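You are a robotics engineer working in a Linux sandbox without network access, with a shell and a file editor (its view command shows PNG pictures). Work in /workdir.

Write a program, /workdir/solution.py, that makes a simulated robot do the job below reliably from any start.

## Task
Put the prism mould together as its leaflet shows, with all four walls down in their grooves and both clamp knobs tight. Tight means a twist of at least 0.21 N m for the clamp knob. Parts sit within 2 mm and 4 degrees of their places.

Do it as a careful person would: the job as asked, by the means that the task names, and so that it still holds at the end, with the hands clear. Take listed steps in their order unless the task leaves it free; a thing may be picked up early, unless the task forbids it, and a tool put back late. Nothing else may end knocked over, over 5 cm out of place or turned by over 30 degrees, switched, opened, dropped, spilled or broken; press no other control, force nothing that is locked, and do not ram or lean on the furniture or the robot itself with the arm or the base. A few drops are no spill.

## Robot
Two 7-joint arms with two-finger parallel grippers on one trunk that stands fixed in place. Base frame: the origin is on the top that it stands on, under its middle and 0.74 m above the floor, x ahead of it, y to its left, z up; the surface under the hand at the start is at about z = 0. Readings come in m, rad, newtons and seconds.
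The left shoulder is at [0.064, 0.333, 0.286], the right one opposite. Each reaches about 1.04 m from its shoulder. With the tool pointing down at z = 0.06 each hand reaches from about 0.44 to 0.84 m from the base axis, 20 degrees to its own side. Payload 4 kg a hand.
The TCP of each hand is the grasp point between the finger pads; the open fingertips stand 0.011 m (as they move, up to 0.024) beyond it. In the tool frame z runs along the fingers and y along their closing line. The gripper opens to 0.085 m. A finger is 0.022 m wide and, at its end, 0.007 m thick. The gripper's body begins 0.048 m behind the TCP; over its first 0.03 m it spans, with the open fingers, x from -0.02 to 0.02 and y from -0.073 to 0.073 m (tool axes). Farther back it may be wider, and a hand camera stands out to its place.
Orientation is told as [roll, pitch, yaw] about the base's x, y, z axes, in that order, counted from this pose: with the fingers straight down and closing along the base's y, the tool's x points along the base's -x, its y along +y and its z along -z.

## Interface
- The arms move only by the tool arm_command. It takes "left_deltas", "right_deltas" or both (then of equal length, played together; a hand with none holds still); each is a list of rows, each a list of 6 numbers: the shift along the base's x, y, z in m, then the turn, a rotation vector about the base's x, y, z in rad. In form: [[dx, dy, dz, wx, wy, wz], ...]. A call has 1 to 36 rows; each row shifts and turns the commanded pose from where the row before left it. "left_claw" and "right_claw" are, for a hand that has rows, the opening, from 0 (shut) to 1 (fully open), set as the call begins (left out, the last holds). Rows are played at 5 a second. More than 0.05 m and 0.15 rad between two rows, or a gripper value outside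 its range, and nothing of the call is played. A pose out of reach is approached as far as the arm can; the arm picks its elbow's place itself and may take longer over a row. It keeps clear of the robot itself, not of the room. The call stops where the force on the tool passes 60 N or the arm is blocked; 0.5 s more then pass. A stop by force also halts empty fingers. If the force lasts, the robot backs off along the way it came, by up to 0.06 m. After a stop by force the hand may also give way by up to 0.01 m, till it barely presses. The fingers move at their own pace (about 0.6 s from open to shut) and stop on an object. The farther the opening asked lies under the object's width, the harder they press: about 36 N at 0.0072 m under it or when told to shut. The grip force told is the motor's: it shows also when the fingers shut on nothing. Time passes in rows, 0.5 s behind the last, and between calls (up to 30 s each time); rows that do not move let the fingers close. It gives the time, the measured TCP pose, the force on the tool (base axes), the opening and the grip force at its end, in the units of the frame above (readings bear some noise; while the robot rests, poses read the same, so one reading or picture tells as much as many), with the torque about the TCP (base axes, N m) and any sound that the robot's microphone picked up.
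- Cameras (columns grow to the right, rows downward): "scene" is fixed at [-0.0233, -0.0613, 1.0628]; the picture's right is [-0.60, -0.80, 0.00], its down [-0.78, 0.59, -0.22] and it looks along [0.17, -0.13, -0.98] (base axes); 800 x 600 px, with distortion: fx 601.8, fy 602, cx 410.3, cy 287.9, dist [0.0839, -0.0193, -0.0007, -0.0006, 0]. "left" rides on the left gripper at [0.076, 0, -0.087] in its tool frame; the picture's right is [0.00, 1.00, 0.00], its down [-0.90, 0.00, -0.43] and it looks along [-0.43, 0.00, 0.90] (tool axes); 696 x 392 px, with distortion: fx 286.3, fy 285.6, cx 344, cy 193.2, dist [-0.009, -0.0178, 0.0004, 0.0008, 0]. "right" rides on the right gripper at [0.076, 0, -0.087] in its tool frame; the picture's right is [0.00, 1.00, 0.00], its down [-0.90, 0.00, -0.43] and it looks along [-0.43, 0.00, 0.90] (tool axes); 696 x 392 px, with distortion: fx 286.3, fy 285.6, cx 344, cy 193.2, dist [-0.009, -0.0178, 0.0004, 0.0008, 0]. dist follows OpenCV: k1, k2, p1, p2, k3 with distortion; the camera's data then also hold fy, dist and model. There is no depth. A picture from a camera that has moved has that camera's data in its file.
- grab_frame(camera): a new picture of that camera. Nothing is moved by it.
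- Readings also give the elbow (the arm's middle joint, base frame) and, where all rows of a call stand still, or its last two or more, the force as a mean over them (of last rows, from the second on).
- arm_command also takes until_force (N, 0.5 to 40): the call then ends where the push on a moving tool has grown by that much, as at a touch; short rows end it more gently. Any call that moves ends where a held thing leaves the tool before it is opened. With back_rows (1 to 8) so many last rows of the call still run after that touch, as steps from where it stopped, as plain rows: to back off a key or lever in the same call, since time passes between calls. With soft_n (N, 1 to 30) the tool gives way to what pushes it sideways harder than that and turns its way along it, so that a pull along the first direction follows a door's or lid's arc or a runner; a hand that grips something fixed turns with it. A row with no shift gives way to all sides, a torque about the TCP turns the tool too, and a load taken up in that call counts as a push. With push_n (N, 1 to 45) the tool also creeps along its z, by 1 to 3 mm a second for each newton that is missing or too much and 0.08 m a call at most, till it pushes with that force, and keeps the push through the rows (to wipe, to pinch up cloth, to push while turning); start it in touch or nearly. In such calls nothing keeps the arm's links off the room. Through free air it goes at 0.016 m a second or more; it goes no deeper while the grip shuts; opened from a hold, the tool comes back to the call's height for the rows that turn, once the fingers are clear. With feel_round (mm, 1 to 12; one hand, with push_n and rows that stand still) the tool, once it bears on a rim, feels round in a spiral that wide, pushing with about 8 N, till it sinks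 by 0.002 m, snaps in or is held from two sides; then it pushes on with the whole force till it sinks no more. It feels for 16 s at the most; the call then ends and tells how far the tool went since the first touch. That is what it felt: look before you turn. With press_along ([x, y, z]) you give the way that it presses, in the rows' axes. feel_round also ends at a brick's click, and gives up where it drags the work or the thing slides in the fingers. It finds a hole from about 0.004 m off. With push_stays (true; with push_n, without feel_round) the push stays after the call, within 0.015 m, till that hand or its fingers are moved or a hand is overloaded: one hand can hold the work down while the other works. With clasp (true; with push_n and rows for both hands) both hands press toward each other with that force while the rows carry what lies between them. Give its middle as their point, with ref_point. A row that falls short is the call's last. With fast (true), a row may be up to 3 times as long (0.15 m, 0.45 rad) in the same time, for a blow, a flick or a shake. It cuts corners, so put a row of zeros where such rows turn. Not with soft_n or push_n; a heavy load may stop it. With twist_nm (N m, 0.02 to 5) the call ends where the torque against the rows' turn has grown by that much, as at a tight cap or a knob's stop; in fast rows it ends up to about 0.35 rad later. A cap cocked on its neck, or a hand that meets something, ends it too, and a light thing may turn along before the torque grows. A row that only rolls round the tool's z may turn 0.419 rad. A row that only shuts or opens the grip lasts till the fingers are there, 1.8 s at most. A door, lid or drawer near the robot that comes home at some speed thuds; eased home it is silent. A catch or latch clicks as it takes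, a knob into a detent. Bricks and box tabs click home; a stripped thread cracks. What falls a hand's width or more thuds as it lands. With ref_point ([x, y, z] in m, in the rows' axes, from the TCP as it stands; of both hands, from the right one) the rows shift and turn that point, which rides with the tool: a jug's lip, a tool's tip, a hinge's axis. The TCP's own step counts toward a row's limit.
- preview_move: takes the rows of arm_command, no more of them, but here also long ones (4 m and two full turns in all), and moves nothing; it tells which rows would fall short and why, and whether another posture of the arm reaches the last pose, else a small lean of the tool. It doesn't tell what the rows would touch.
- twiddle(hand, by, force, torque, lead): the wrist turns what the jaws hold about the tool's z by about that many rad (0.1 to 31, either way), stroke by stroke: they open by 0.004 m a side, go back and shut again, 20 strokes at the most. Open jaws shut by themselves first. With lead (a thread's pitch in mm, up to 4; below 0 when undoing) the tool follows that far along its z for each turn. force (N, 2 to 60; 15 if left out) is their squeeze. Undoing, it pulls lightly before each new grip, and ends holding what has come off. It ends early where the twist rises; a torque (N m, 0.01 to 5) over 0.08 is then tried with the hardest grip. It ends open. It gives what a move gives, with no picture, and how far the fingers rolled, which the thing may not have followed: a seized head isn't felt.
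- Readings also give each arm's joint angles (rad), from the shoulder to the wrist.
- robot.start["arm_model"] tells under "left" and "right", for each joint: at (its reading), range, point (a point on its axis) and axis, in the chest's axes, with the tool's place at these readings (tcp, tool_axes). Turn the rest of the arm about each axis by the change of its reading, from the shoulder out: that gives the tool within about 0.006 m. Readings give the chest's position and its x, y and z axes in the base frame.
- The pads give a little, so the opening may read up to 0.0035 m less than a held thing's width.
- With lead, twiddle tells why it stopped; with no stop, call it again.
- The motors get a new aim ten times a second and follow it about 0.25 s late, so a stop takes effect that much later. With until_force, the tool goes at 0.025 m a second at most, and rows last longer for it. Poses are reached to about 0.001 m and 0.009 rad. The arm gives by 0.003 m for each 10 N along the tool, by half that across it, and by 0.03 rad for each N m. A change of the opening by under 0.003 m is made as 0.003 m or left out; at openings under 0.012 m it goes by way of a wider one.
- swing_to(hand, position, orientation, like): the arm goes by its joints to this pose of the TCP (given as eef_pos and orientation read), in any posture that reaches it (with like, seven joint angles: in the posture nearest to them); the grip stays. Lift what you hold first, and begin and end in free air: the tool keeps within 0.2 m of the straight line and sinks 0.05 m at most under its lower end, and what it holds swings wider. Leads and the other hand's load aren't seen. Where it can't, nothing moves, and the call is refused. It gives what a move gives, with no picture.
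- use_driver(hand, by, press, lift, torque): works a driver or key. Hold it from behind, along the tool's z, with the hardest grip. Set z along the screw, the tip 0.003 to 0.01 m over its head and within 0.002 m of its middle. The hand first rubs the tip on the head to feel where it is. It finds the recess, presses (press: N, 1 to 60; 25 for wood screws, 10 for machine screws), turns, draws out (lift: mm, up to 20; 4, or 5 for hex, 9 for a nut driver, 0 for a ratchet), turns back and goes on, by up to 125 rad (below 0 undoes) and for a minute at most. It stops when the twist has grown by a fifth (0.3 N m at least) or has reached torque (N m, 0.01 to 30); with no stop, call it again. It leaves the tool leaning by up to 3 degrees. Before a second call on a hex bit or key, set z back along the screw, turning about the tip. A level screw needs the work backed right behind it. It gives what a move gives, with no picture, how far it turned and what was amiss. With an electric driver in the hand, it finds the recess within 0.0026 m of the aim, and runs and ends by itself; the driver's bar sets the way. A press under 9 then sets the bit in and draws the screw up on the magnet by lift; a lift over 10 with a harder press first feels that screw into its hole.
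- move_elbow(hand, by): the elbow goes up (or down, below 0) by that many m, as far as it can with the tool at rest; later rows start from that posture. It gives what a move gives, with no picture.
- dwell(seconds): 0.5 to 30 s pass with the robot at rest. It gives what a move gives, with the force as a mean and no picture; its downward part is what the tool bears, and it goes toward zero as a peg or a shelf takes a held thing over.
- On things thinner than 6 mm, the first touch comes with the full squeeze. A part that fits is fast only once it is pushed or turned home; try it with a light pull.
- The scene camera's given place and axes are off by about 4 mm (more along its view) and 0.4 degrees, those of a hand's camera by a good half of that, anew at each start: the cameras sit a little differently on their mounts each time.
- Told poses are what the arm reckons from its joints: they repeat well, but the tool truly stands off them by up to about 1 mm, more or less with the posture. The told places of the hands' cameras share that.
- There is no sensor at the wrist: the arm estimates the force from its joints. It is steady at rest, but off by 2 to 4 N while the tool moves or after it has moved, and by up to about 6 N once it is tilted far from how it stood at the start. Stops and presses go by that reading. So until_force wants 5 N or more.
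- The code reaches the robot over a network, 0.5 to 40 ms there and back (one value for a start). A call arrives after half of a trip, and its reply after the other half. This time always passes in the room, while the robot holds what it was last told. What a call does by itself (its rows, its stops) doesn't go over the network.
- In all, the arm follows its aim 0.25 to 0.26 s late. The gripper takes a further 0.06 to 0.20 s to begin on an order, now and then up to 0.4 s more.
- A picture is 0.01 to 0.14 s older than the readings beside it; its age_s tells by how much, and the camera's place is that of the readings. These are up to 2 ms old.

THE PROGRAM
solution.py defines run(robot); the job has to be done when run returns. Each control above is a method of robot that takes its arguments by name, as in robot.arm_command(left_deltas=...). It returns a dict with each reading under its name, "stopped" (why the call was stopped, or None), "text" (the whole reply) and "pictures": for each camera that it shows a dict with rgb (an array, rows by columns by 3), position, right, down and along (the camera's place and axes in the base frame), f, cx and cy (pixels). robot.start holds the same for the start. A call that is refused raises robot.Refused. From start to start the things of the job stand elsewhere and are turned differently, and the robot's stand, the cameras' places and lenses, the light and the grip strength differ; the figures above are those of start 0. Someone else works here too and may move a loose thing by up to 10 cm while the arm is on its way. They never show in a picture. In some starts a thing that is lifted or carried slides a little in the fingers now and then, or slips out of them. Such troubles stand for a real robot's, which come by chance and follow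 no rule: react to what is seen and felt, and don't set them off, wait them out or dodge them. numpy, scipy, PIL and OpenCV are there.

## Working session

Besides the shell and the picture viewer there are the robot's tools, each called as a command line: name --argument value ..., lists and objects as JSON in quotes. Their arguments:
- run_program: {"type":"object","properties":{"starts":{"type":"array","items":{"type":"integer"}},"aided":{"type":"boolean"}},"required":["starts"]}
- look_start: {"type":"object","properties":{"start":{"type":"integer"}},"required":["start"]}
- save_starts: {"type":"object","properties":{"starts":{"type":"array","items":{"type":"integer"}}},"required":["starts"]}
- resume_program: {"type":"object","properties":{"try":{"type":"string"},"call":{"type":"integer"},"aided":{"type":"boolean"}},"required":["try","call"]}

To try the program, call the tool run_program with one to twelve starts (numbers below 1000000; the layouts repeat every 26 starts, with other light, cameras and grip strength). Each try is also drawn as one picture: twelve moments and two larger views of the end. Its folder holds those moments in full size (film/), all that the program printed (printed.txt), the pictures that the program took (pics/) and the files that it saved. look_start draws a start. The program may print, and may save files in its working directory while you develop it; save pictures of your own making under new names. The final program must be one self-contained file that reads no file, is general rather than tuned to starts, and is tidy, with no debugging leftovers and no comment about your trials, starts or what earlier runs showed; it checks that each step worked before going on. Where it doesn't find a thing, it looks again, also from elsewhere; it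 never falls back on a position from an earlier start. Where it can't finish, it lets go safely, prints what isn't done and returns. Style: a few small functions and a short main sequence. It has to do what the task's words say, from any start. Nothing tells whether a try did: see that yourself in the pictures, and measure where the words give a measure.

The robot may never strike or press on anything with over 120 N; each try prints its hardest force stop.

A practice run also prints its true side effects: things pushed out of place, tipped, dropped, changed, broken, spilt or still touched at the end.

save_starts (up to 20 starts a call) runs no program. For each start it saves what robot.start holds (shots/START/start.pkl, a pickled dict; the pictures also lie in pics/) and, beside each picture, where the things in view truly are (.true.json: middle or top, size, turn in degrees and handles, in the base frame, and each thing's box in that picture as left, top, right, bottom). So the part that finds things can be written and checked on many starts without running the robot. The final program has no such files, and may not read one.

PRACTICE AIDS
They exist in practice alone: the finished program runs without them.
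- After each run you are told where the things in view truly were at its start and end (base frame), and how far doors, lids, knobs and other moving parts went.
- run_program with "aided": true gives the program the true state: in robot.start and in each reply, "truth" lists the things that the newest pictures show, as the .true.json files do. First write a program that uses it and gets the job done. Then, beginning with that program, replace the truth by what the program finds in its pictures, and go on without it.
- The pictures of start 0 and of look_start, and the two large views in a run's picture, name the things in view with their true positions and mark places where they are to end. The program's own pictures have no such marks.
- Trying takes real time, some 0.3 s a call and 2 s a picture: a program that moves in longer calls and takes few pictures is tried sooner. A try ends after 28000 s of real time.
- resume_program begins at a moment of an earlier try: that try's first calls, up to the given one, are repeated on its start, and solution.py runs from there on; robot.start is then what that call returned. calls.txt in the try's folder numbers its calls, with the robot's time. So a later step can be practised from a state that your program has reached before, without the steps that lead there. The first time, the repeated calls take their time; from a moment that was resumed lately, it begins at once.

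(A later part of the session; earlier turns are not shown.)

```bash
cd /workdir; cat src/g_cell.py
```

```text
# ---------------------------------------------------------------- what is where

LEVEL = np.array([0.01, 0.01, 0, 0, 0, 0.15])
TUMBLED = np.array([0.012, 0.012, 0.006, 0.3, 0.3, 0.6])
STANDING = np.array([0.003, 0.003, 0.0006, 0.0015, 0.0015, 0.02])
UNMOVED = np.array([1.2e-4, 1.2e-4, 2e-4, 0.001, 0.001, 0.001])
SURE = 0.45
LOW_FLOOR, HIGH_FLOOR = 0.055, 0.28
PITCH = 0.02
GROUND = np.stack(np.meshgrid(np.arange(-0.4, 1.1, PITCH), np.arange(-1.1, 1.1, PITCH), [0.0], indexing="ij"), -1)[:, :, 0]


def ground_value(layer, points):
    cell = np.clip(np.round((points - GROUND[0, 0])[..., :2] / PITCH).astype(int), 0, np.subtract(layer.shape, 1))
    return layer[cell[..., 0], cell[..., 1]]


def levelled(frame):
    return pose(frame[:3, 3] * [1, 1, 0], np.arctan2(frame[1, 0], frame[0, 0]) * Z)


def laid_flat(shape, frame):
    """The nearest pose in which the thing lies on the table."""
    ups = shape.rests[:3, 2, :3]
    frame = frame @ shape.turns[((frame @ shape.turns)[:, 2, :3] @ ups.T).max(1).argmax()]
    flat = levelled(frame) @ shape.rests[(ups @ frame[2, :3]).argmax()]
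    return moved(flat, ((frame - flat) @ [*shape.middle, 1])[:3] * [1, 1, 0])


class Cell:
    """The robot and all that it has seen.

    `views` are the pictures since anything last moved; `floor` maps the height over which the hands travel.
    """

    def __init__(self, robot):
        self.robot, self.reply = robot, robot.start
        self.arms = [Arm(self, name) for name in HANDS]
        self.things, self.views, self.last_seen = [], [], None
        self.seen, self.bare = np.zeros((2, *GROUND.shape[:2]))
        self.floor = np.full(self.seen.shape, HIGH_FLOOR)
        self.body = MAST + [rod(arm.foot + low * Z, arm.foot + high * Z, radius) for arm in self.arms
                            for low, high, radius in ((0, 0.2, 0.047), (0.255, 0.286, 0.072))]
        for arm in self.arms:
            self.snap(arm, robot.start)

    def of(self, shape):
        return [thing for thing in self.things if thing.shape is shape]

    @property
    def base(self):
        return self.of(BASE)[0]

    def lacking(self, shape):
        return shape.count - len(self.of(shape))

    def solids(self, *but):
        return self.body + [solid for thing in self.things if thing not in but for solid in thing.solids]

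    def screens(self, *but):
        """The main solids of the things, which may hide others."""
        return [thing.solids[0] for thing in self.things + [arm.load.thing for arm in self.arms if arm.load] if thing not in but]

    @property
    def table(self):
        """Which cells of the ground lie within the table's outline."""
        bare = cv2.morphologyEx(np.uint8(self.bare > 0.5 * self.seen + 0.03), cv2.MORPH_OPEN, np.ones((3, 3)))
        _, patches, stats, _ = cv2.connectedComponentsWithStats(bare)
        cells = np.argwhere((stats[patches, cv2.CC_STAT_AREA] > 40) & (bare > 0))
        return cv2.fillConvexPoly(0 * bare, cv2.convexHull(np.int32(cells[:, ::-1])), 1) if len(cells) else 0 * bare + 1

    def snap(self, arm, reply=None):
        if reply is None:
            arm.call("dwell", seconds=0.5)
        picture = (reply or self.robot.grab_frame(camera=arm.name))["pictures"][arm.name]
        balls = hand_balls(arm.read("width"))
        balls[:, :3] = apply(inverse(arm.camera @ pose(*np.split(arm.lens.mount_error, 2))), balls[:, :3])
        view = View(picture, arm.lens, balls, self.body + arm.solids(arm.posture)[:2] + arm.other.solids(arm.other.posture))
        local = apply(inverse(view.pose), GROUND)
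        pixels = arm.lens.pixels(local)
        view.covers = arm.lens.read(view.free, pixels) * np.clip(2.1 - 2.5 * norm(local), 0, 1) * ~screened(view.pose[:3, 3], GROUND + 0.012 * Z, self.screens())
        self.seen += view.covers
        self.bare += view.covers * view.is_material(arm.lens.read(view.colour, pixels), list(MATERIALS).index("table"))
        self.views = self.views[-15:] + [view]
        return view

    def look(self, arm, points, distance, unlike=(), but=None):
        """Bring this hand's camera to where it sees most of the points, from a new side, and take a picture."""
        arm.other.park()
        count = 400
        turns = Rotation.from_rotvec(RANDOM.normal(0, 0.35, (count, 3)) * [1, 1, 0]) * Rotation.from_euler(
            "xz", np.c_[[np.pi - 0.2] * count, RANDOM.uniform(0, 2 * np.pi, count)])
        cameras = np.tile(np.eye(4), (count, 1, 1))
        cameras[:, :3, :3] = turns.as_matrix()
        cameras[:, :3, 3] = RANDOM.choice(points, count) - turns.apply([0, -0.2, 1]) * distance * RANDOM.uniform(0.95, 1.25, (count, 1))
        local = (points - cameras[:, None, :3, 3]) @ cameras[:, :3, :3]
        framed = (np.abs(local[..., :2] + [0, 0.22] * local[..., 2:]) < [1.1, 0.4] * local[..., 2:]).all(-1)
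        gain = (framed * ~screened(cameras[:, None, :3, 3], points, self.solids(but)) * np.minimum(1.2 * distance / norm(local), 1) ** 3).mean(1)
        for view in unlike:
            change = difference(view.pose, cameras)
            gain *= np.minimum(norm(change[:, :3]) / distance + 0.2, 1) * np.minimum(0.4 * norm(change[:, 3:]) + 0.2, 1)
        postures, index = arm.chain.solve(cameras @ inverse(arm.camera), np.array([-0.5, 0, 0.5]))
        gain = gain[index] / (7 + np.abs(postures - arm.posture).max(1) + awkwardness(arm, postures)) * (arm.chain.margin(postures) > 0.1)
        gain *= arm.clearance(postures, arm.balls, arm.obstacles()) > 0.03
        for best in np.argsort(-gain)[:20:5]:
            with contextlib.suppress(Setback):
                if gain[best] > 0:
                    arm.travel(postures[best])
                    return self.snap(arm)
        return self.snap(arm)

    def scan(self, arm, centre=None, radius=2.0):
        """Look at the least seen part of the table on this arm's side, or of a patch of it."""
        need = cv2.dilate(self.table, np.ones((5, 5))) * np.exp(-2 * sum(view.covers for view in self.views))
        need = need * (norm(GROUND - arm.foot) < 0.9) * (gaps(GROUND[..., None, :], 0, self.body) > 0.01) + 1e-9
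        if centre is None:
            need *= np.where(norm(GROUND - arm.foot) < norm(GROUND - arm.other.foot) + 0.1, 1, 0.3)
        else:
            need *= np.exp(-(norm(GROUND - centre) / radius) ** 4)
        points = RANDOM.choice(GROUND.reshape(-1, 3), 150, p=need.ravel() / need.sum())
        return self.look(arm, points + 0.02 * Z, min(0.15 + radius, 0.44), [] if centre is None else self.views[-2:])

    def settle(self, thing, views, fallen=False):
        """Fit a thing's pose to the pictures, flat on the table if in doubt, and note how well they bear it out."""
        shape, screens = thing.shape, self.screens(thing)
        views = [view for view in views if likeness(shape, thing.pose[None], [view], screens)[2] > 0.02] or views
        thing.pose = flat = refine(shape, thing.pose, views, TUMBLED if fallen else LEVEL, screens)
        if fallen:
            lying = laid_flat(shape, thing.pose)
            if thing.distance(lying) < (0.04 if gaps(apply(lying, shape.core), 0, self.solids(thing)) > 0 else 0.008):
                flat = refine(shape, lying, views, LEVEL, screens)
        scores = merit(shape, np.array([thing.pose, flat]), views, screens)
        lead = 0.06 - 20 * apply(thing.pose, shape.edges[:, 0])[:, 2].min(initial=0)
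        thing.pose, thing.score = (flat, scores[1]) if scores[1] + lead > scores[0] else (thing.pose, scores[0])
        return thing

    def candidates(self, shape, fallen):
        """The likeliest places of things of one kind in the fresh pictures."""
        table, screens, poses = cv2.blur(np.float32(self.table), (5, 5)), self.screens(), []
        rests = shape.rests if fallen or shape.rounded else shape.rests[:1]
        rests = [pose(height * Z) @ rest for rest in rests for height in ((0, 0.01, 0.05) if fallen else (0,))]
        for view in self.views:
            tried = guesses(shape, view, rests)
            feet = apply(tried, np.outer(shape.body[:, 0], X))
            tried = tried[(ground_value(table, feet) > 0.3).all(1) & (gaps(apply(tried, shape.core), 0, self.solids()) > 0)]
            poses += list(tried[np.argsort(-merit(shape, tried, [view], screens, 3.5, 40))[:40]])
        poses = np.reshape(poses, (-1, 4, 4))
        promise, cores = merit(shape, poses, self.views, screens, 3.5), apply(poses, shape.core)
        for _ in range(self.lacking(shape) + 5):
            if promise.max(initial=0) > 0.12:
                best = promise.argmax()
                thing = self.settle(Thing(shape, poses[best]), self.views, fallen or shape.rounded)
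                thing.score *= 0.6 + 0.4 * ground_value(table, thing.middle)
                promise *= np.clip(norm(cores - cores[best]).mean(1) / 0.04 - 0.2, 0, 1)
                promise[gaps(cores, 0, thing.solids) < 0.003] *= np.clip(2.5 - 4 * thing.score, 0, 0.7) if shape is WALL else 0.6
                yield thing

    def detect(self, shapes, fallen=False):
        """Add the things of these kinds that the fresh pictures show and that are not known yet."""
        found = [thing for shape in shapes if self.lacking(shape) and self.views for thing in self.candidates(shape, fallen)]
        for thing in sorted(found, key=lambda thing: -thing.score):
            if thing.score > SURE and self.lacking(thing.shape) and gaps(apply(thing.pose, thing.shape.core), 0, self.solids()) > 0:
                self.things.append(thing)

    def confirm(self, thing, arm):
        """Take a picture and fit the thing to it; forget the thing if it is not there."""
        view = self.snap(arm)
        if likeness(thing.shape, thing.pose[None], [view], self.screens(thing))[2] < 0.15:
            return
        agreeing = [old for old in self.views[:-1] if merit(thing.shape, thing.pose[None], [old], self.screens(thing)) > SURE]
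        before, fallen = thing.middle, thing.tumbled or thing.shape.rounded
        if self.settle(thing, [view], fallen).score < 0.8 * SURE:
            self.things.remove(thing)
            self.views, self.last_seen = [view], before
            raise Setback(f"the {thing.shape.name} is not where it was")
        if norm(thing.middle - before) < 0.006:
            self.settle(thing, agreeing[-4 if fallen else -1:] + [view], fallen)

    def locate_base(self, arm, views):
        """Where this arm now finds the base. The fitted parts move along; a small change is believed only in part."""
        thought, screens = self.base.pose @ arm.skew, self.screens(self.base)
        seen = fit(BASE, thought, views, STANDING, screens, (6, 3, 2, 2))
        if np.abs(apply(seen - thought, BASE.body)).max() < 0.003:
            seen = fit(BASE, thought, views, UNMOVED, screens)
        for thing in self.things:
            if thing.fitted or thing is self.base:
                thing.pose = levelled(seen) @ inverse(thought) @ thing.pose
        return levelled(seen)

    def on_base(self, thing):
        return gaps(apply(thing.pose, thing.shape.core) * [1, 1, 0], 0.005, self.base.solids[:1]) < 0

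    def calibrate(self, arm):
        """Find how the camera sits on the hand, from pictures of the base with the wrist rolled three ways."""
        arm.other.park()
        leans = RANDOM.normal(0, 0.2, (60, 3)) * [1, 1, 0]
        postures, index = arm.chain.solve([pose(self.base.middle, lean) @ pose(0.12 * Z, DOWN) for lean in leans])
        postures[:, 6] = np.copysign(2.1, arm.posture[6])
        room = arm.clearance(postures, swept(arm.balls), arm.obstacles())
        cost = 5 * norm(leans[index]) + awkwardness(arm, postures) + 200 * np.maximum(0.03 - room, 0)
        arm.travel(postures[cost.argmin()])
        views, roll = [self.snap(arm)], -np.copysign(2.1, arm.posture[6]) * arm.chain.forward(arm.posture)[1][0, 6]
        for _ in range(2):
            arm.move(moved(arm.aim, 0 * Z, roll))
            views.append(self.snap(arm))
        seen = self.base.pose
        for reaches in (16, 12, 8, 6), (4, 3, 2, 2):
            seen = levelled(fit(BASE, seen, views, STANDING, self.screens(self.base), reaches, [arm.lens]))
        self.base.pose, arm.skew, arm.other.skew = seen, pose(), inverse(seen) @ self.base.pose

    def find_landmarks(self):
        self.detect([LEAFLET, BASE])
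        if self.lacking(BASE) or self.lacking(LEAFLET):
            raise Setback("the base or the leaflet was not found")

    def survey(self):
        """Look the table over from high up, make sure of the tall leaflet, set both cameras by the base, and find the things."""
        self.sweep()
        self.find_landmarks()
        leaflet = self.of(LEAFLET)[0]
        self.look(self.nearest_arm(leaflet.middle), apply(leaflet.pose, LEAFLET.spots[:, :3] * [1.5, 1, 1]), 0.45, but=leaflet)
        self.things.remove(leaflet)
        self.find_landmarks()
        self.floor[cv2.dilate(self.table, np.ones((11, 11))) > 0] = LOW_FLOOR
        for arm in self.arms:
            self.calibrate(arm)
        self.detect(SHAPES)
        return True

    def nearest_arm(self, place):
        """The arm that has this place in easiest reach."""
        return min(self.arms, key=lambda arm: abs(norm(place - arm.foot) - 0.5))

    def sweep(self):
        for arm in self.arms[::-1]:
            for _ in range(4):
                self.scan(arm)

    def loose(self, shape):
        return [thing for thing in self.of(shape) if not thing.fitted]

    def search(self, shape):
        """Look for a missing part: around the place where one was last seen, then farther and farther off."""
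        known = len(self.of(shape))
        self.detect([shape], True)
        for radius in (0.12, 0.15, 0.3, 0.3, 2, 2):
            if len(self.of(shape)) > known:
                break
            if radius < 1 and self.last_seen is not None:
                self.scan(self.nearest_arm(self.last_seen), self.last_seen, radius)
                self.detect([shape], True)
            elif radius > 1:
                self.sweep()
                self.detect([shape], True)
```

```bash
cd /workdir; cat src/i_work.py
```

```text
# ---------------------------------------------------------------- taking and putting

FIRM = np.array([4e-4, 4e-4, 2e-4, 0.002, 0.002, 0.005])
SLID = np.array([0.001, 6e-4, 0.04, 0.004, 0.004, 0.006])
PIVOTED = np.array([0.012, 6e-4, 0.012, 0.004, 0.3, 0.006])
PITCH_MM, THREAD, TIGHT = 1.25, 38.0, 0.35


class Load:
    """A part in a hand. `grasp` is the tool's pose in the part's frame."""

    def __init__(self, thing, grasp, width, use):
        self.thing, self.grasp, self.width, self.use, self.sunk = thing, grasp, width, use, False

    @property
    def balls(self):
        outer = apply(inverse(self.grasp), self.thing.shape.outer)
        return np.vstack([hand_balls(self.width), np.c_[outer, np.full(len(outer), 0.003)]])


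def aim_anew(arm, thing, number, limit):
    """The tool's target, moved along with the thing as a new picture shows it."""
    before, tool, hand = thing.pose, thing.shape.grasps.tools[number], thing.shape.grasps.hands[number]
    if not thing.fitted:
        arm.cell.confirm(thing, arm)
    thing.pose = thing.shape.nearest(thing.pose, before)
    target = thing.pose @ tool
    if (norm(difference(before @ tool, target) * np.repeat([1, 0.03], 3)) > limit or not arm.chain.follow(arm.posture, target, 12)[1]
            or gaps(apply(target, hand[:, :3]), hand[:, 3], arm.obstacles(thing), 0) < -0.001):
        raise Setback(f"the {thing.shape.name} lies otherwise than was thought")
    return target


def approach(arm, thing, number, posture):
    """Bring the open fingers round a thing, looking at it from above and again once they are there."""
    grasps = thing.shape.grasps
    thing.pose = thing.shape.nearest(thing.pose, arm.chain.forward(posture)[2][0] @ inverse(grasps.tools[number]))
    shifts, hover = arm.way_out(posture, grasps.hands[number], arm.obstacles())
    arm.other.park()
    arm.withdraw()
    arm.grip(grasps.widths[number] + JAW_PLAY)
    arm.travel(hover)
    arm.enter(aim_anew(arm, thing, number, 0.015), shifts)
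    arm.move(aim_anew(arm, thing, number, 0.006))


def grasp(arm, thing, number):
    """Shut the fingers on a thing that lies between them."""
    grasps = thing.shape.grasps
    load = Load(thing, grasps.squared[number] @ inverse(thing.pose @ grasps.tools[number]) @ arm.tool, grasps.widths[number], grasps.uses[number])
    arm.grip(load.width - 0.01)
    arm.cell.views = []
    if abs(arm.read("width") - load.width) > 0.003:
        arm.grip(load.width + JAW_PLAY)
        raise Setback(f"the fingers did not shut on the {thing.shape.name}")
    arm.load = load


def take(arm, thing, number, posture):
    """Grasp a thing and lift it."""
    approach(arm, thing, number, posture)
    grasp(arm, thing, number)
    arm.cell.things.remove(thing)
    arm.load.sunk = arm.cell.on_base(thing)
    if thing.tumbled and arm.load.use == "fit":
        arm.load.use = "move"
    arm.withdraw()


def hand_over(giver):
    """Pass the load to the other hand, which takes it the right way up."""
    taker, thing, grasps = giver.other, giver.load.thing, giver.load.thing.shape.grasps
    giving, taking, number = meeting(giver)
    giver.travel(giving)
    shifts, hover = taker.way_out(taking, grasps.hands[number], giver.cell.solids() + giver.solids(giving))
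    taker.grip(grasps.widths[number] + JAW_PLAY)
    taker.travel(hover)
    inspect(giver)
    thing.pose = thing.shape.nearest(thing.pose, taker.chain.forward(taking)[2][0] @ inverse(grasps.tools[number]))
    taker.enter(thing.pose @ grasps.tools[number], shifts)
    grasp(taker, thing, number)
    giver.grip(giver.load.width + JAW_PLAY)
    giver.load = None
    giver.move(giver.aim @ pose(-0.07 * Z))


def seen_grasp(arm, view):
    """The grasp as a picture shows it: as it was, unless the load has clearly slid down or turned between the pads."""
    close, part, up = copy.copy(view), arm.load.thing.shape, arm.tool[2, :3]
    upright = pose(turn=np.arctan2(-up[0], up[2]) * Y)
    close.told, thought = upright @ arm.camera, upright @ inverse(arm.load.grasp)
    seen = fit(part, thought, [close], FIRM, reaches=(3, 2, 2))
    for spread, lead in (SLID, 0.03), (PIVOTED, 0.25 if part is WALL and arm.load.use == "fit" else 0.08):
        seen = best_of(part, [seen, refine(part, seen, [close], spread)], [close], (), lead)
    spin = difference(seen, thought)[3:] @ seen[:3, 2] if part.rounded else 0
    return inverse(seen @ pose(turn=spin * Z)) @ upright


def inspect(arm):
    """Take a picture and find from it how the load sits in the fingers."""
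    view, load = arm.cell.snap(arm), arm.load
    if abs(arm.read("width") - load.width) > 0.004:
        raise Setback(f"the {load.thing.shape.name} slipped out")
    load.grasp = seen_grasp(arm, view)
    load.thing.pose = view.told @ inverse(arm.camera) @ inverse(load.grasp)
    return view


def put(arm, seat):
    """Bring the load to its seat if that can be done as it is held, else to a place to grasp it anew."""
    cell, load = arm.cell, arm.load
    arm.other.park()
    inspect(arm)
    held = Grasps([(load.grasp, load.grasp, load.width, 0, load.use)], 0.002)
    taking = np.array([[0 if one is arm else np.inf] for one in cell.arms])
    cost, _, place, posture = best_transfer(cell, load.thing, seat, held, taking)
    if cost == np.inf:
        raise Setback(f"there is no place for the {load.thing.shape.name}")
    if place is None:
        return hand_over(arm)
    part, tool = load.thing.shape, arm.chain.forward(posture)[2][0]
    aimed = part.nearest(place, tool @ inverse(load.grasp))
    rise = part.depth + 0.008 if place is seat else 0.012
    shifts, hover = arm.way_out(posture, load.balls, arm.obstacles(), rise)
    arm.travel(hover)
    inspect(arm)
    arm.enter(moved(aimed @ load.grasp, rise * Z), np.subtract(shifts, rise * Z))
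    if place is seat:
        let_go(arm, insert(arm, aimed), True)
    else:
        set_down(arm)


def insert(arm, seat):
    """Lower the load into its seat as the camera sees that, feeling for the way in. Gives the seat."""
    cell, load, part = arm.cell, arm.load, arm.load.thing.shape
    on_base = inverse(cell.base.pose) @ seat
    seat = cell.locate_base(arm, [cell.views[-1], inspect(arm)]) @ on_base
    home = seat @ load.grasp
    above = moved(home, (part.depth + 0.002) * Z)
    if norm(difference(arm.aim, above) * np.repeat([1, 0.1], 3)) > 0.012:
        raise Setback(f"the {part.name} has shifted")
    arm.move(above)
    load.sunk = True
    if part is WALL:
        arm.wiggle(seat[:3, :3], 0.008)
    height = arm.lower(home[2, 3], part.push)
    if height > part.proud and part is not WALL:
        arm.feel_round()
        height = arm.lower(home[2, 3], part.push) - 0.002 * (part is KNOB)
    if height > part.proud:
        load.use = "move"
        raise Setback(f"the {part.name} did not go in")
    return moved(seat, height * Z) if part is KNOB else seat


def let_go(arm, place, fitted=False):
    """Open the fingers, leaving the load at this place."""
    thing = arm.load.thing
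    arm.grip(arm.load.width + JAW_PLAY)
    thing.pose, thing.fitted = place, fitted
    arm.load, arm.cell.views = None, []
    arm.cell.things.append(thing)


def set_down(arm):
    """Lower the load until it bears on something, and let it go."""
    part, held = arm.load.thing.shape, inverse(arm.load.grasp)
    on_table = arm.lower(arm.aim[2, 3] - apply(arm.aim @ held, part.outer)[:, 2].min(), 6) < 0.02
    let_go(arm, laid_flat(part, arm.tool @ held) if on_table else arm.tool @ held)


def reach_knob(arm, knob):
    """Have the fingers of an arm that has room for the strokes round a knob on its stud. Gives that arm."""
    def cramp(one, postures):
        return 200 * np.maximum(0.08 - one.chain.margin(postures * [1, 1, 1, 1, 1, 1, 0]), 0)

    cell, grasps = arm.cell, KNOB.grasps
    if norm((arm.tool - knob.pose @ grasps.tools[0])[:3, 3]) > 0.02 or cramp(arm, arm.posture):
        costs, postures = holds(cell, knob, knob.pose, grasps, grasps.uses == "fit")
        costs += grasps.costs + list(map(cramp, cell.arms, postures))
        side, number = cheapest([(cost, *choice) for choice, cost in np.ndenumerate(costs)], "the clamp knob is out of reach")
        arm = cell.arms[side]
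        approach(arm, knob, number, postures[side, number])
    return arm


def screw_down(arm, knob):
    """Turn a knob till it is tight and a second try turns it no more. Tells whether it went all the way down."""
    for _ in range(8):
        arm.move(moved(arm.aim, (knob.pose - arm.aim @ pose(PADS))[:3, 3] * [1, 1, 0]))
        stopped = arm.twiddle(31, lead=PITCH_MM, torque=TIGHT)
        turn = arm.cell.reply.get("fingers rolled", 0)
        knob.pose, knob.turned = moved(knob.pose, -turn / (2 * np.pi) * PITCH_MM / 1000 * Z), knob.turned + turn
        tight = "torque asked for" in stopped and turn < 0.5
        if "no room" in stopped or tight and knob.turned > 0.6 * THREAD:
            return tight
        if tight:
            arm.twiddle(-knob.turned - 2, lead=-PITCH_MM)
        if tight or "hold nothing" in stopped or knob.turned > 1.5 * THREAD:
            knob.fitted, knob.turned = False, 0.0
            break
    return False


def tighten(arm, knob):
    """Tighten a knob that sits on its stud, and take the hand off it."""
    knob.attempts += 1
    arm = reach_knob(arm, knob)
    tight = screw_down(arm, knob)
    arm.grip(KNOB.grasps.widths[0] + JAW_PLAY)
    arm.move(moved(arm.aim, 0.03 * Z))
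    if not tight:
        raise Setback("the clamp knob did not screw down")


def check_seated(arm, thing):
    """Look whether a part sits in its place."""
    arm.withdraw()
    views, screens = [arm.cell.snap(arm)], arm.cell.screens(thing)
    thing.fitted = merit(thing.shape, fit(thing.shape, thing.pose, views, 3 * FIRM, screens)[None], views, screens)[0] > SURE
    if not thing.fitted:
        raise Setback(f"the {thing.shape.name} does not sit in its place")


def recover(cell):
    """After a setback: forget a load that is gone and lift the hands."""
    for arm in cell.arms:
        if arm.load and arm.read("width") < arm.load.width - 0.004:
            arm.load, cell.last_seen, cell.views = None, arm.tool[:3, 3] * [1, 1, 0], []
            arm.grip(OPEN / 2)
        with contextlib.suppress(Setback):
            try:
                arm.withdraw()
            except Setback:
                if arm.load:
                    set_down(arm)
                arm.withdraw()


def occupant(cell, part, seat):
    return next((thing for thing in cell.of(part) if thing.fitted and thing.distance(seat) < 0.02), None)


def bring(cell, part, seat):
    """Carry a part of this kind to its seat or one stage toward it, unless one is there. Gives the arm at work."""
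    if occupant(cell, part, seat):
        return min(cell.arms, key=lambda arm: norm((arm.tool - seat)[:3, 3]))
    arm = next((arm for arm in cell.arms if arm.load), None)
    if arm is None:
        if cell.lacking(part):
            cell.search(part)
        arm, thing, *hold = best_pick(cell, part, seat)
        thing.attempts += 1
        take(arm, thing, *hold)
    else:
        arm.load.thing.attempts += 1
    put(arm, seat)
    return arm


def install(cell, part, on_base):
    """Work toward fitting a part of this kind at its place on the base. Tells whether it is now fitted."""
    seat = cell.base.pose @ on_base
    arm = bring(cell, part, seat)
    thing = occupant(cell, part, seat)
    if thing:
        (tighten if part is KNOB else check_seated)(arm, thing)
    return thing is not None


def persist(cell, step, *details):
    """Repeat a step, through any setbacks, until it is done. Tells whether it was."""
    for _ in range(16):
        try:
            if step(cell, *details):
                return True
        except Setback as setback:
            print(f"Trying again: {setback}.")
            recover(cell)
    return False


# ---------------------------------------------------------------- the job

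STEPS = [("the left end plate", PLATE, pose((-0.105, 0, 0.01), np.pi / 2 * Z)),
         ("the right end plate", PLATE, pose((0.105, 0, 0.01), -np.pi / 2 * Z)),
         *((f"wall {count + 1}", WALL, pose((0, 0.075 - 0.05 * count, 0.01))) for count in range(4)),
         ("the left knob", KNOB, pose((-0.105, 0, 0.016))),
         ("the right knob", KNOB, pose((0.105, 0, 0.016)))]


def run(robot):
    cell, todo = Cell(robot), list(STEPS)
    if persist(cell, Cell.survey):
        while todo and persist(cell, install, *todo[0][1:]):
            todo.pop(0)
    for arm in cell.arms * 2:
        with contextlib.suppress(Setback):
            if arm.load:
                set_down(arm)
            arm.park()
    print("Not done: " + ", ".join(step[0] for step in todo) + "." if todo else "The mould is assembled and both knobs are tight.")
```

```bash
cd /workdir; cat src/f_arm.py src/h_plan.py
```

```text
# ---------------------------------------------------------------- one arm

ESCAPES = np.array([(0, 0, 0.075)] + [(aside * np.cos(angle), aside * np.sin(angle), up) for angle in np.arange(12) * np.pi / 6
                                      for aside, up in ((0.03, 0.075), (0.07, 0.07), (0.1, 0.03), (0.13, 0.005))])


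class Setback(Exception):
    """A step did not work out and has to be taken up anew."""


class Arm:
    """One arm with its gripper and camera.

    `aim` is the pose that the robot was last told; `skew` is how far off its noted place this arm finds the base.
    """

    def __init__(self, cell, name):
        self.cell, self.name = cell, name
        self.chain = Chain(cell.reply["arm_model"][name], cell.reply["chest position"])
        self.aim, self.opening, self.load, self.skew = self.tool, OPEN, None, pose()
        picture = cell.reply["pictures"][name]
        self.lens, self.camera = Lens(picture), inverse(self.tool) @ camera_pose(picture)
        self.foot = self.chain.points[0] * [1, 1, 0]
        self.rest = np.array([1.3 * np.sign(self.foot[1] * self.chain.axes[0, 2]), 0.05, 0, 1.55, 0, 1.4, 0])

    def read(self, reading):
        return np.array(self.cell.reply[f"{self.name}_{reading}"])

    @property
    def tool(self):
        return pose(self.read("eef_pos"), Rotation.from_euler("xyz", self.read("orientation")).as_matrix() @ DOWN)

    @property
    def posture(self):
        return self.read("joint angles")

    @property
    def other(self):
        return next(arm for arm in self.cell.arms if arm is not self)

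    @property
    def balls(self):
        return self.load.balls if self.load else hand_balls(self.opening)

    def solids(self, posture, loaded=True):
        """The arm in this posture, as an obstacle for the other one."""
        places, _, tool = (part[0] for part in self.chain.forward(posture))
        held = Thing(self.load.thing.shape, tool @ inverse(self.load.grasp)).solids if self.load and loaded else []
        return [rod(places[1], places[3], 0.07), rod(places[3], places[5], 0.06), *held,
                box(tool, (0, 0, -0.3), (0, 0, -0.095), 0.047), box(tool, (-0.06, -0.04, -0.17), (0.105, 0.04, -0.08)),
                box(tool, (-0.02, -0.072, -0.095), (0.02, 0.072, -0.04)), box(tool, (-0.013, -0.045, -0.04), (0.013, 0.045, 0.02))]

    def obstacles(self, *but):
        """All that the arm must keep clear of, with the other one parked."""
        return self.cell.solids(*but) + self.other.solids(self.other.rest)

    def clearance(self, postures, balls, solids, aloft=True):
        """For each posture, the least gap between the arm with these hand balls and anything else."""
        links, radii = link_balls(self.chain, postures)
        hand = apply(self.chain.forward(postures)[2], balls[..., :3])
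        itself = (norm(hand[:, :, None] - links[:, None, :3]) - balls[..., 3:] - radii[:3]).min((1, 2))
        floor = ground_value(self.cell.floor, hand) if aloft else 0
        return np.min([gaps(hand, balls[..., 3], solids, floor), gaps(links, radii, solids, 0.1) - 0.01, itself], 0)

    def way_out(self, posture, balls, solids, rise=0.012):
        """The shifts that lead the hand from a posture up into the open, and the posture at their end."""
        tool, shifts = self.chain.forward(posture)[2], [rise * Z]
        for _ in range(3):
            postures, tools = np.tile(posture, (len(ESCAPES), 1)), np.repeat(tool, len(ESCAPES), 0)
            harm = 0.03 * norm(ESCAPES[:, :2])
            for share in np.linspace(0, 1, 9):
                tools[:, :3, 3] = tool[0, :3, 3] + shifts[-1] + share * ESCAPES
                postures, exact = self.chain.follow(postures, tools)
                room = self.clearance(postures, balls, solids, False)
                harm += np.maximum(0.008 - room, 0) + (room < 0) + 0.05 * ~exact + 0.1 * np.maximum(0.04 - self.chain.margin(postures), 0)
            room = self.clearance(postures, balls, solids)
            best = np.argmin(harm + 0.2 * np.maximum(0.025 - room, 0))
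            posture, shifts = postures[best], shifts + [shifts[-1] + ESCAPES[best]]
            if room[best] > 0.012:
                break
        return shifts[not shifts[1][:2].any():], posture

    def call(self, control, **arguments):
        try:
            self.cell.reply = getattr(self.cell.robot, control)(**arguments)
        except self.cell.robot.Refused as refusal:
            raise Setback(f"the {self.name} arm refused a move: {refusal}") from None
        return self.cell.reply["stopped"] or ""

    def swing(self, posture, halvings=3):
        """Go to a posture by the joints; a swing that is refused is made in halves."""
        target = self.chain.forward(posture)[2][0]
        try:
            stopped = self.call("swing_to", hand=self.name, position=target[:3, 3].tolist(), like=posture.tolist(),
                                orientation=Rotation.from_matrix(target[:3, :3] @ DOWN).as_euler("xyz").tolist())
        except Setback:
            if not halvings:
                raise
            for stage in (self.posture + posture) / 2, posture:
                self.swing(stage, halvings - 1)
            return
        self.aim = self.tool if stopped else target
        if stopped or np.abs(self.posture - posture).max() > 0.6:
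            raise Setback(f"the {self.name} arm did not get there: {stopped or 'it took another posture'}")

    def travel(self, goal):
        """Go to a posture by a way that keeps clear of everything known."""
        self.withdraw()
        solids = self.cell.solids() + self.other.solids(self.other.posture)
        way = route(self.chain, self.posture, goal, lambda postures: self.clearance(postures, self.balls, solids))
        if way is None:
            raise Setback(f"no free way for the {self.name} arm")
        for posture in way:
            self.swing(posture)

    def park(self):
        if np.abs(self.posture - self.rest)[:6].max() > 0.05:
            self.travel(np.r_[self.rest[:6], np.clip(self.posture[6], -1.5, 1.5)])

    def play(self, rows, **options):
        return self.call("arm_command", **{f"{self.name}_deltas": np.asarray(rows, float).tolist()}, **options)

    def move(self, target, step=0.02, touch=None):
        """Go straight to a pose; with `touch`, only till that force is felt or the tool is held up. Tells whether it was."""
        start, change = self.aim, difference(self.aim, target)
        count = int(np.clip(np.ceil(max(norm(change[:3]) / step, norm(change[3:]) / 0.1)), 1, 36))
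        stopped = self.play([change / count] * count, **({"until_force": touch} if touch else {}))
        share = change[:3] @ (self.tool - start)[:3, 3] / (change[:3] @ change[:3] + 1e-9)
        if "as much as was asked" in stopped:
            self.aim = moved(start, share * change[:3], np.clip(share, 0, 1) * change[3:])
            return True
        self.aim = self.tool if stopped else target
        if stopped or "out of reach" in self.cell.reply["text"] and norm(difference(target, self.tool) * np.repeat([1, 0.1], 3)) > 0.003:
            raise Setback(f"the {self.name} arm was stopped: {stopped or 'it fell short'}")
        held_up = touch and (1 - share) * norm(change[:3]) > 0.004
        if held_up:
            self.move(moved(target, (share - 1) * change[:3]))
        return bool(held_up)

    def lower(self, height, force):
        """Go down toward a height till the load bears with this force, and tell how far above it the tool then stands."""
        self.move(moved(self.aim, (height - 0.012 - self.aim[2, 3]) * Z), 0.002, force)
        return self.tool[2, 3] - height

    def wiggle(self, axes, depth):
        """Sink slowly while swaying along two level axes, so that a load which bears on a rim slips in."""
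        shares = np.linspace(0, 1, 73)[:, None]
        sway = np.clip(np.sin(2 * np.pi * shares * [3.5, 9]) * [1.5, 1], [-0.8, -1], [0.8, 1])
        sway *= np.interp(shares, [0, 0.1, 0.8, 1], [0, 0.0018, 0.003, 0.002])
        for shifts in np.split(np.diff(np.c_[sway, -depth * shares ** 0.7] @ axes.T, axis=0), 2):
            if self.play(np.c_[shifts, 0 * shifts]):
                self.aim = self.tool
                raise Setback(f"the {self.name} arm was stopped")
        self.aim = moved(self.aim, -depth * Z)

    def feel_round(self):
        """Find the hole beside which the load bears."""
        self.play(np.zeros((5, 6)), push_n=10, feel_round=3, press_along=[0, 0, -1])
        self.aim = self.tool

    def twiddle(self, by, **options):
        stopped = self.call("twiddle", hand=self.name, by=by, **options)
        self.aim, self.opening = self.tool, float(self.read("width"))
        return stopped

    def grip(self, opening):
        self.opening = float(np.clip(opening, 0, OPEN))
        self.play(np.zeros((1, 6)), **{f"{self.name}_claw": self.opening / OPEN})

    def enter(self, target, shifts):
        """Go to a pose backward along its way out, feeling for anything in the way."""
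        for shift in [*shifts[::-1], 0 * Z]:
            if self.move(moved(target, shift), touch=10):
                raise Setback(f"the {self.name} hand met something on its way")

    def withdraw(self):
        """Lift the hand into the open, unless it is there."""
        solids, start = self.cell.solids() + self.other.solids(self.other.posture), self.aim
        if self.clearance(self.posture, self.balls, solids) < 0.008:
            rise = self.load.thing.shape.depth + 0.006 if self.load and self.load.sunk else 0.012
            for shift in self.way_out(self.posture, self.balls, solids, rise)[0]:
                if self.move(moved(start, shift), touch=20):
                    raise Setback(f"the {self.name} hand is held back")
        if self.load:
            self.load.sunk = False


# ---------------------------------------------------------------- choosing arm, grasp and destination

PLAIN = 7


def awkwardness(arm, postures):
    """A cost for postures that are near a joint's end, twisted, turned backward, or far from the present one."""
    backward = np.maximum([np.abs(postures[:, 0]) - 1.4, -0.3 - postures[:, 1], -postures[:, 5]], 0)
    return (0.08 / (arm.chain.margin(postures) + 0.01) + postures ** 2 @ [0, 0, 0.5, 0, 0.15, 0, 0] + [3, 8, 3] @ backward
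            + 0.15 * np.abs(postures - arm.posture).max(1))


def arm_holds(arm, thing, frame, grasps, wanted, solids):
    """For each wanted grasp: the cost of holding the thing so at this place, and the arm's posture."""
    costs, chosen = np.full(len(grasps.tools), np.inf), np.zeros((len(grasps.tools), 7))
    tools = ((frame @ thing.shape.turns)[:, None] @ grasps.tools[wanted]).reshape(-1, 4, 4)
    downward = tools[:, 2, 2] < -0.3
    postures, index = arm.chain.solve(tools[downward], np.linspace(-1.2, 1.2, 5))
    if len(index):
        numbers, tools = np.resize(np.flatnonzero(wanted), len(tools))[downward][index], tools[downward][index]
        room = arm.clearance(postures, grasps.hands[numbers], solids, False)
        raised, liftable = arm.chain.follow(postures, pose((thing.shape.depth + 0.01) * Z) @ tools)
        cost = 8 * (1 + tools[:, 2, 2]) + 0.012 / np.maximum(room, 1e-6) + awkwardness(arm, postures)
        cost += RANDOM.uniform(0, 1.5 * thing.attempts, len(grasps.tools))[numbers] + RANDOM.uniform(0, 2 * thing.attempts)
        cost[(room < 0.0012) | ~liftable | (arm.chain.margin(raised) < 0.01)] = np.inf
        order = np.argsort(-cost)
        costs[numbers[order]], chosen[numbers[order]] = cost[order], postures[order]
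    return costs, chosen


def holds(cell, thing, frame, grasps, wanted):
    """The same for both arms, each with the other one parked."""
    wanted = np.broadcast_to(wanted, (2, len(grasps.tools)))
    both = [arm_holds(arm, thing, frame, grasps, own, arm.obstacles(thing)) for arm, own in zip(cell.arms, wanted)]
    return [np.array(column) for column in zip(*both)]


def stations(cell, thing, seat, arms):
    """Poses on the bare table in which the thing can be set down to be grasped anew, the handiest for these arms first."""
    places = GROUND[cv2.erode(np.uint8(cell.bare > 0.6 * cell.seen + 0.05), np.ones((5, 5))) > 0]
    room = gaps(places[:, None], 0, cell.solids(thing)) - thing.shape.body[1, 0]
    unhandy = sum(10 * (norm(places - arm.foot) - 0.52) ** 2 for arm in arms) + 4 * np.maximum(0.15 - places[:, 0], 0)
    cost = norm(places - thing.middle) + norm(places - seat[:3, 3]) + unhandy + 4 * np.maximum(0.1 - room, 0)
    cost[room < 0.04] = np.inf
    for count in range(12):
        place = places[cost.argmin()]
        cost[norm(places - place) < 0.09] += 0.7
        rest = thing.shape.rests[int(count % 3 == 2 and thing.shape.rounded)]
        yield pose(place + 0.001 * thing.attempts * Z, RANDOM.uniform(0, 2 * np.pi) * Z) @ rest


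def best_transfer(cell, thing, seat, grasps, taking):
    """The cheapest way to bring a thing to its seat or nearer to that, given the costs of taking it.

    Gives the cost, the arm and grasp by their numbers, where to put the thing (None: in the other hand), and the posture there.
    """
    own, takable = thing.shape.grasps, np.isfinite(taking)
    putting, postures = holds(cell, thing, seat, grasps, takable & (grasps.uses == "fit"))
    options = [(taking + putting, seat, postures), (np.where(grasps.uses == "pass", taking + 30, np.inf), None, postures)]
    takable &= grasps.uses != "pass"
    if options[0][0].min() > 20 and takable.any():
        fitting = holds(cell, thing, seat, own, (own.uses == "fit") & (own.costs < PLAIN))[0] + own.costs
        for station in stations(cell, thing, seat, [cell.arms[costs.min(1).argmin()] for costs in (taking, fitting)]):
            putting, postures = holds(cell, thing, station, grasps, takable)
            onward = holds(cell, thing, station, own, np.isfinite(fitting))[0] + fitting
            options.append((taking + putting + 8 + min(onward.min(), 60), station, postures))
            if sum(option[0].min() < 60 for option in options) > 3:
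                break
    costs, place, postures = min(options, key=lambda option: option[0].min())
    choice = np.unravel_index(costs.argmin(), costs.shape)
    return costs[choice], choice, place, postures[choice]


def meeting(giver):
    """Where the other hand can take over the load: the giver's posture, the taker's, and the number of its grasp."""
    taker, load, grasps = giver.other, giver.load, giver.load.thing.shape.grasps
    frames = np.array([pose(RANDOM.uniform([0.25, -0.25, 0.15], [0.6, 0.25, 0.3]), RANDOM.uniform(0, 2 * np.pi) * Z)
                       @ rolled(RANDOM.uniform(-60, 60)) for _ in range(300)])
    postures, index = giver.chain.solve(frames @ load.grasp, np.array([-0.6, 0, 0.6]))
    backed, can_back = giver.chain.follow(postures, frames[index] @ load.grasp @ pose(-0.07 * Z))
    room = np.minimum(*(giver.clearance(ends, load.balls, giver.obstacles()) for ends in (postures, backed)))
    costs = awkwardness(giver, postures) + 15 * frames[index, 2, 3]
    costs[~can_back | (giver.chain.margin(backed) < 0.05) | (room < 0.015)] = np.inf
    options, wanted = [], (grasps.uses != "pass") & (grasps.tools == grasps.squared).all((1, 2))
    for best in np.argsort(costs)[:40]:
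        solids = giver.cell.solids() + giver.solids(postures[best], False)
        taking, reaching = arm_holds(taker, load.thing, frames[index[best]], grasps, wanted, solids)
        number = np.argmin(taking + grasps.costs)
        options.append((costs[best] + taking[number] + grasps.costs[number], postures[best], reaching[number], number))
    return cheapest(options, "the hands cannot meet")


def cheapest(options, trouble):
    cost, *choice = min(options, key=lambda option: option[0], default=[np.inf])
    if cost == np.inf:
        raise Setback(trouble)
    return choice


def best_pick(cell, part, seat):
    """The loose part of this kind that is easiest to fit: with the arm, the grasp's number and the posture."""
    options = []
    for wanted, thing in itertools.product((part.grasps.costs < PLAIN, part.grasps.costs >= PLAIN), cell.loose(part)):
        if any(option[2] is thing and option[0] < 20 - 5 * thing.attempts for option in options):
            continue
        taking, postures = holds(cell, thing, thing.pose, part.grasps, wanted)
        cost, (side, number), *_ = best_transfer(cell, thing, seat, part.grasps, taking + part.grasps.costs)
        options.append((cost + 5 * thing.attempts - 80 * cell.on_base(thing), cell.arms[side], thing, number, postures[side, number]))
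    return cheapest(options, f"no {part.name} can be reached")
```

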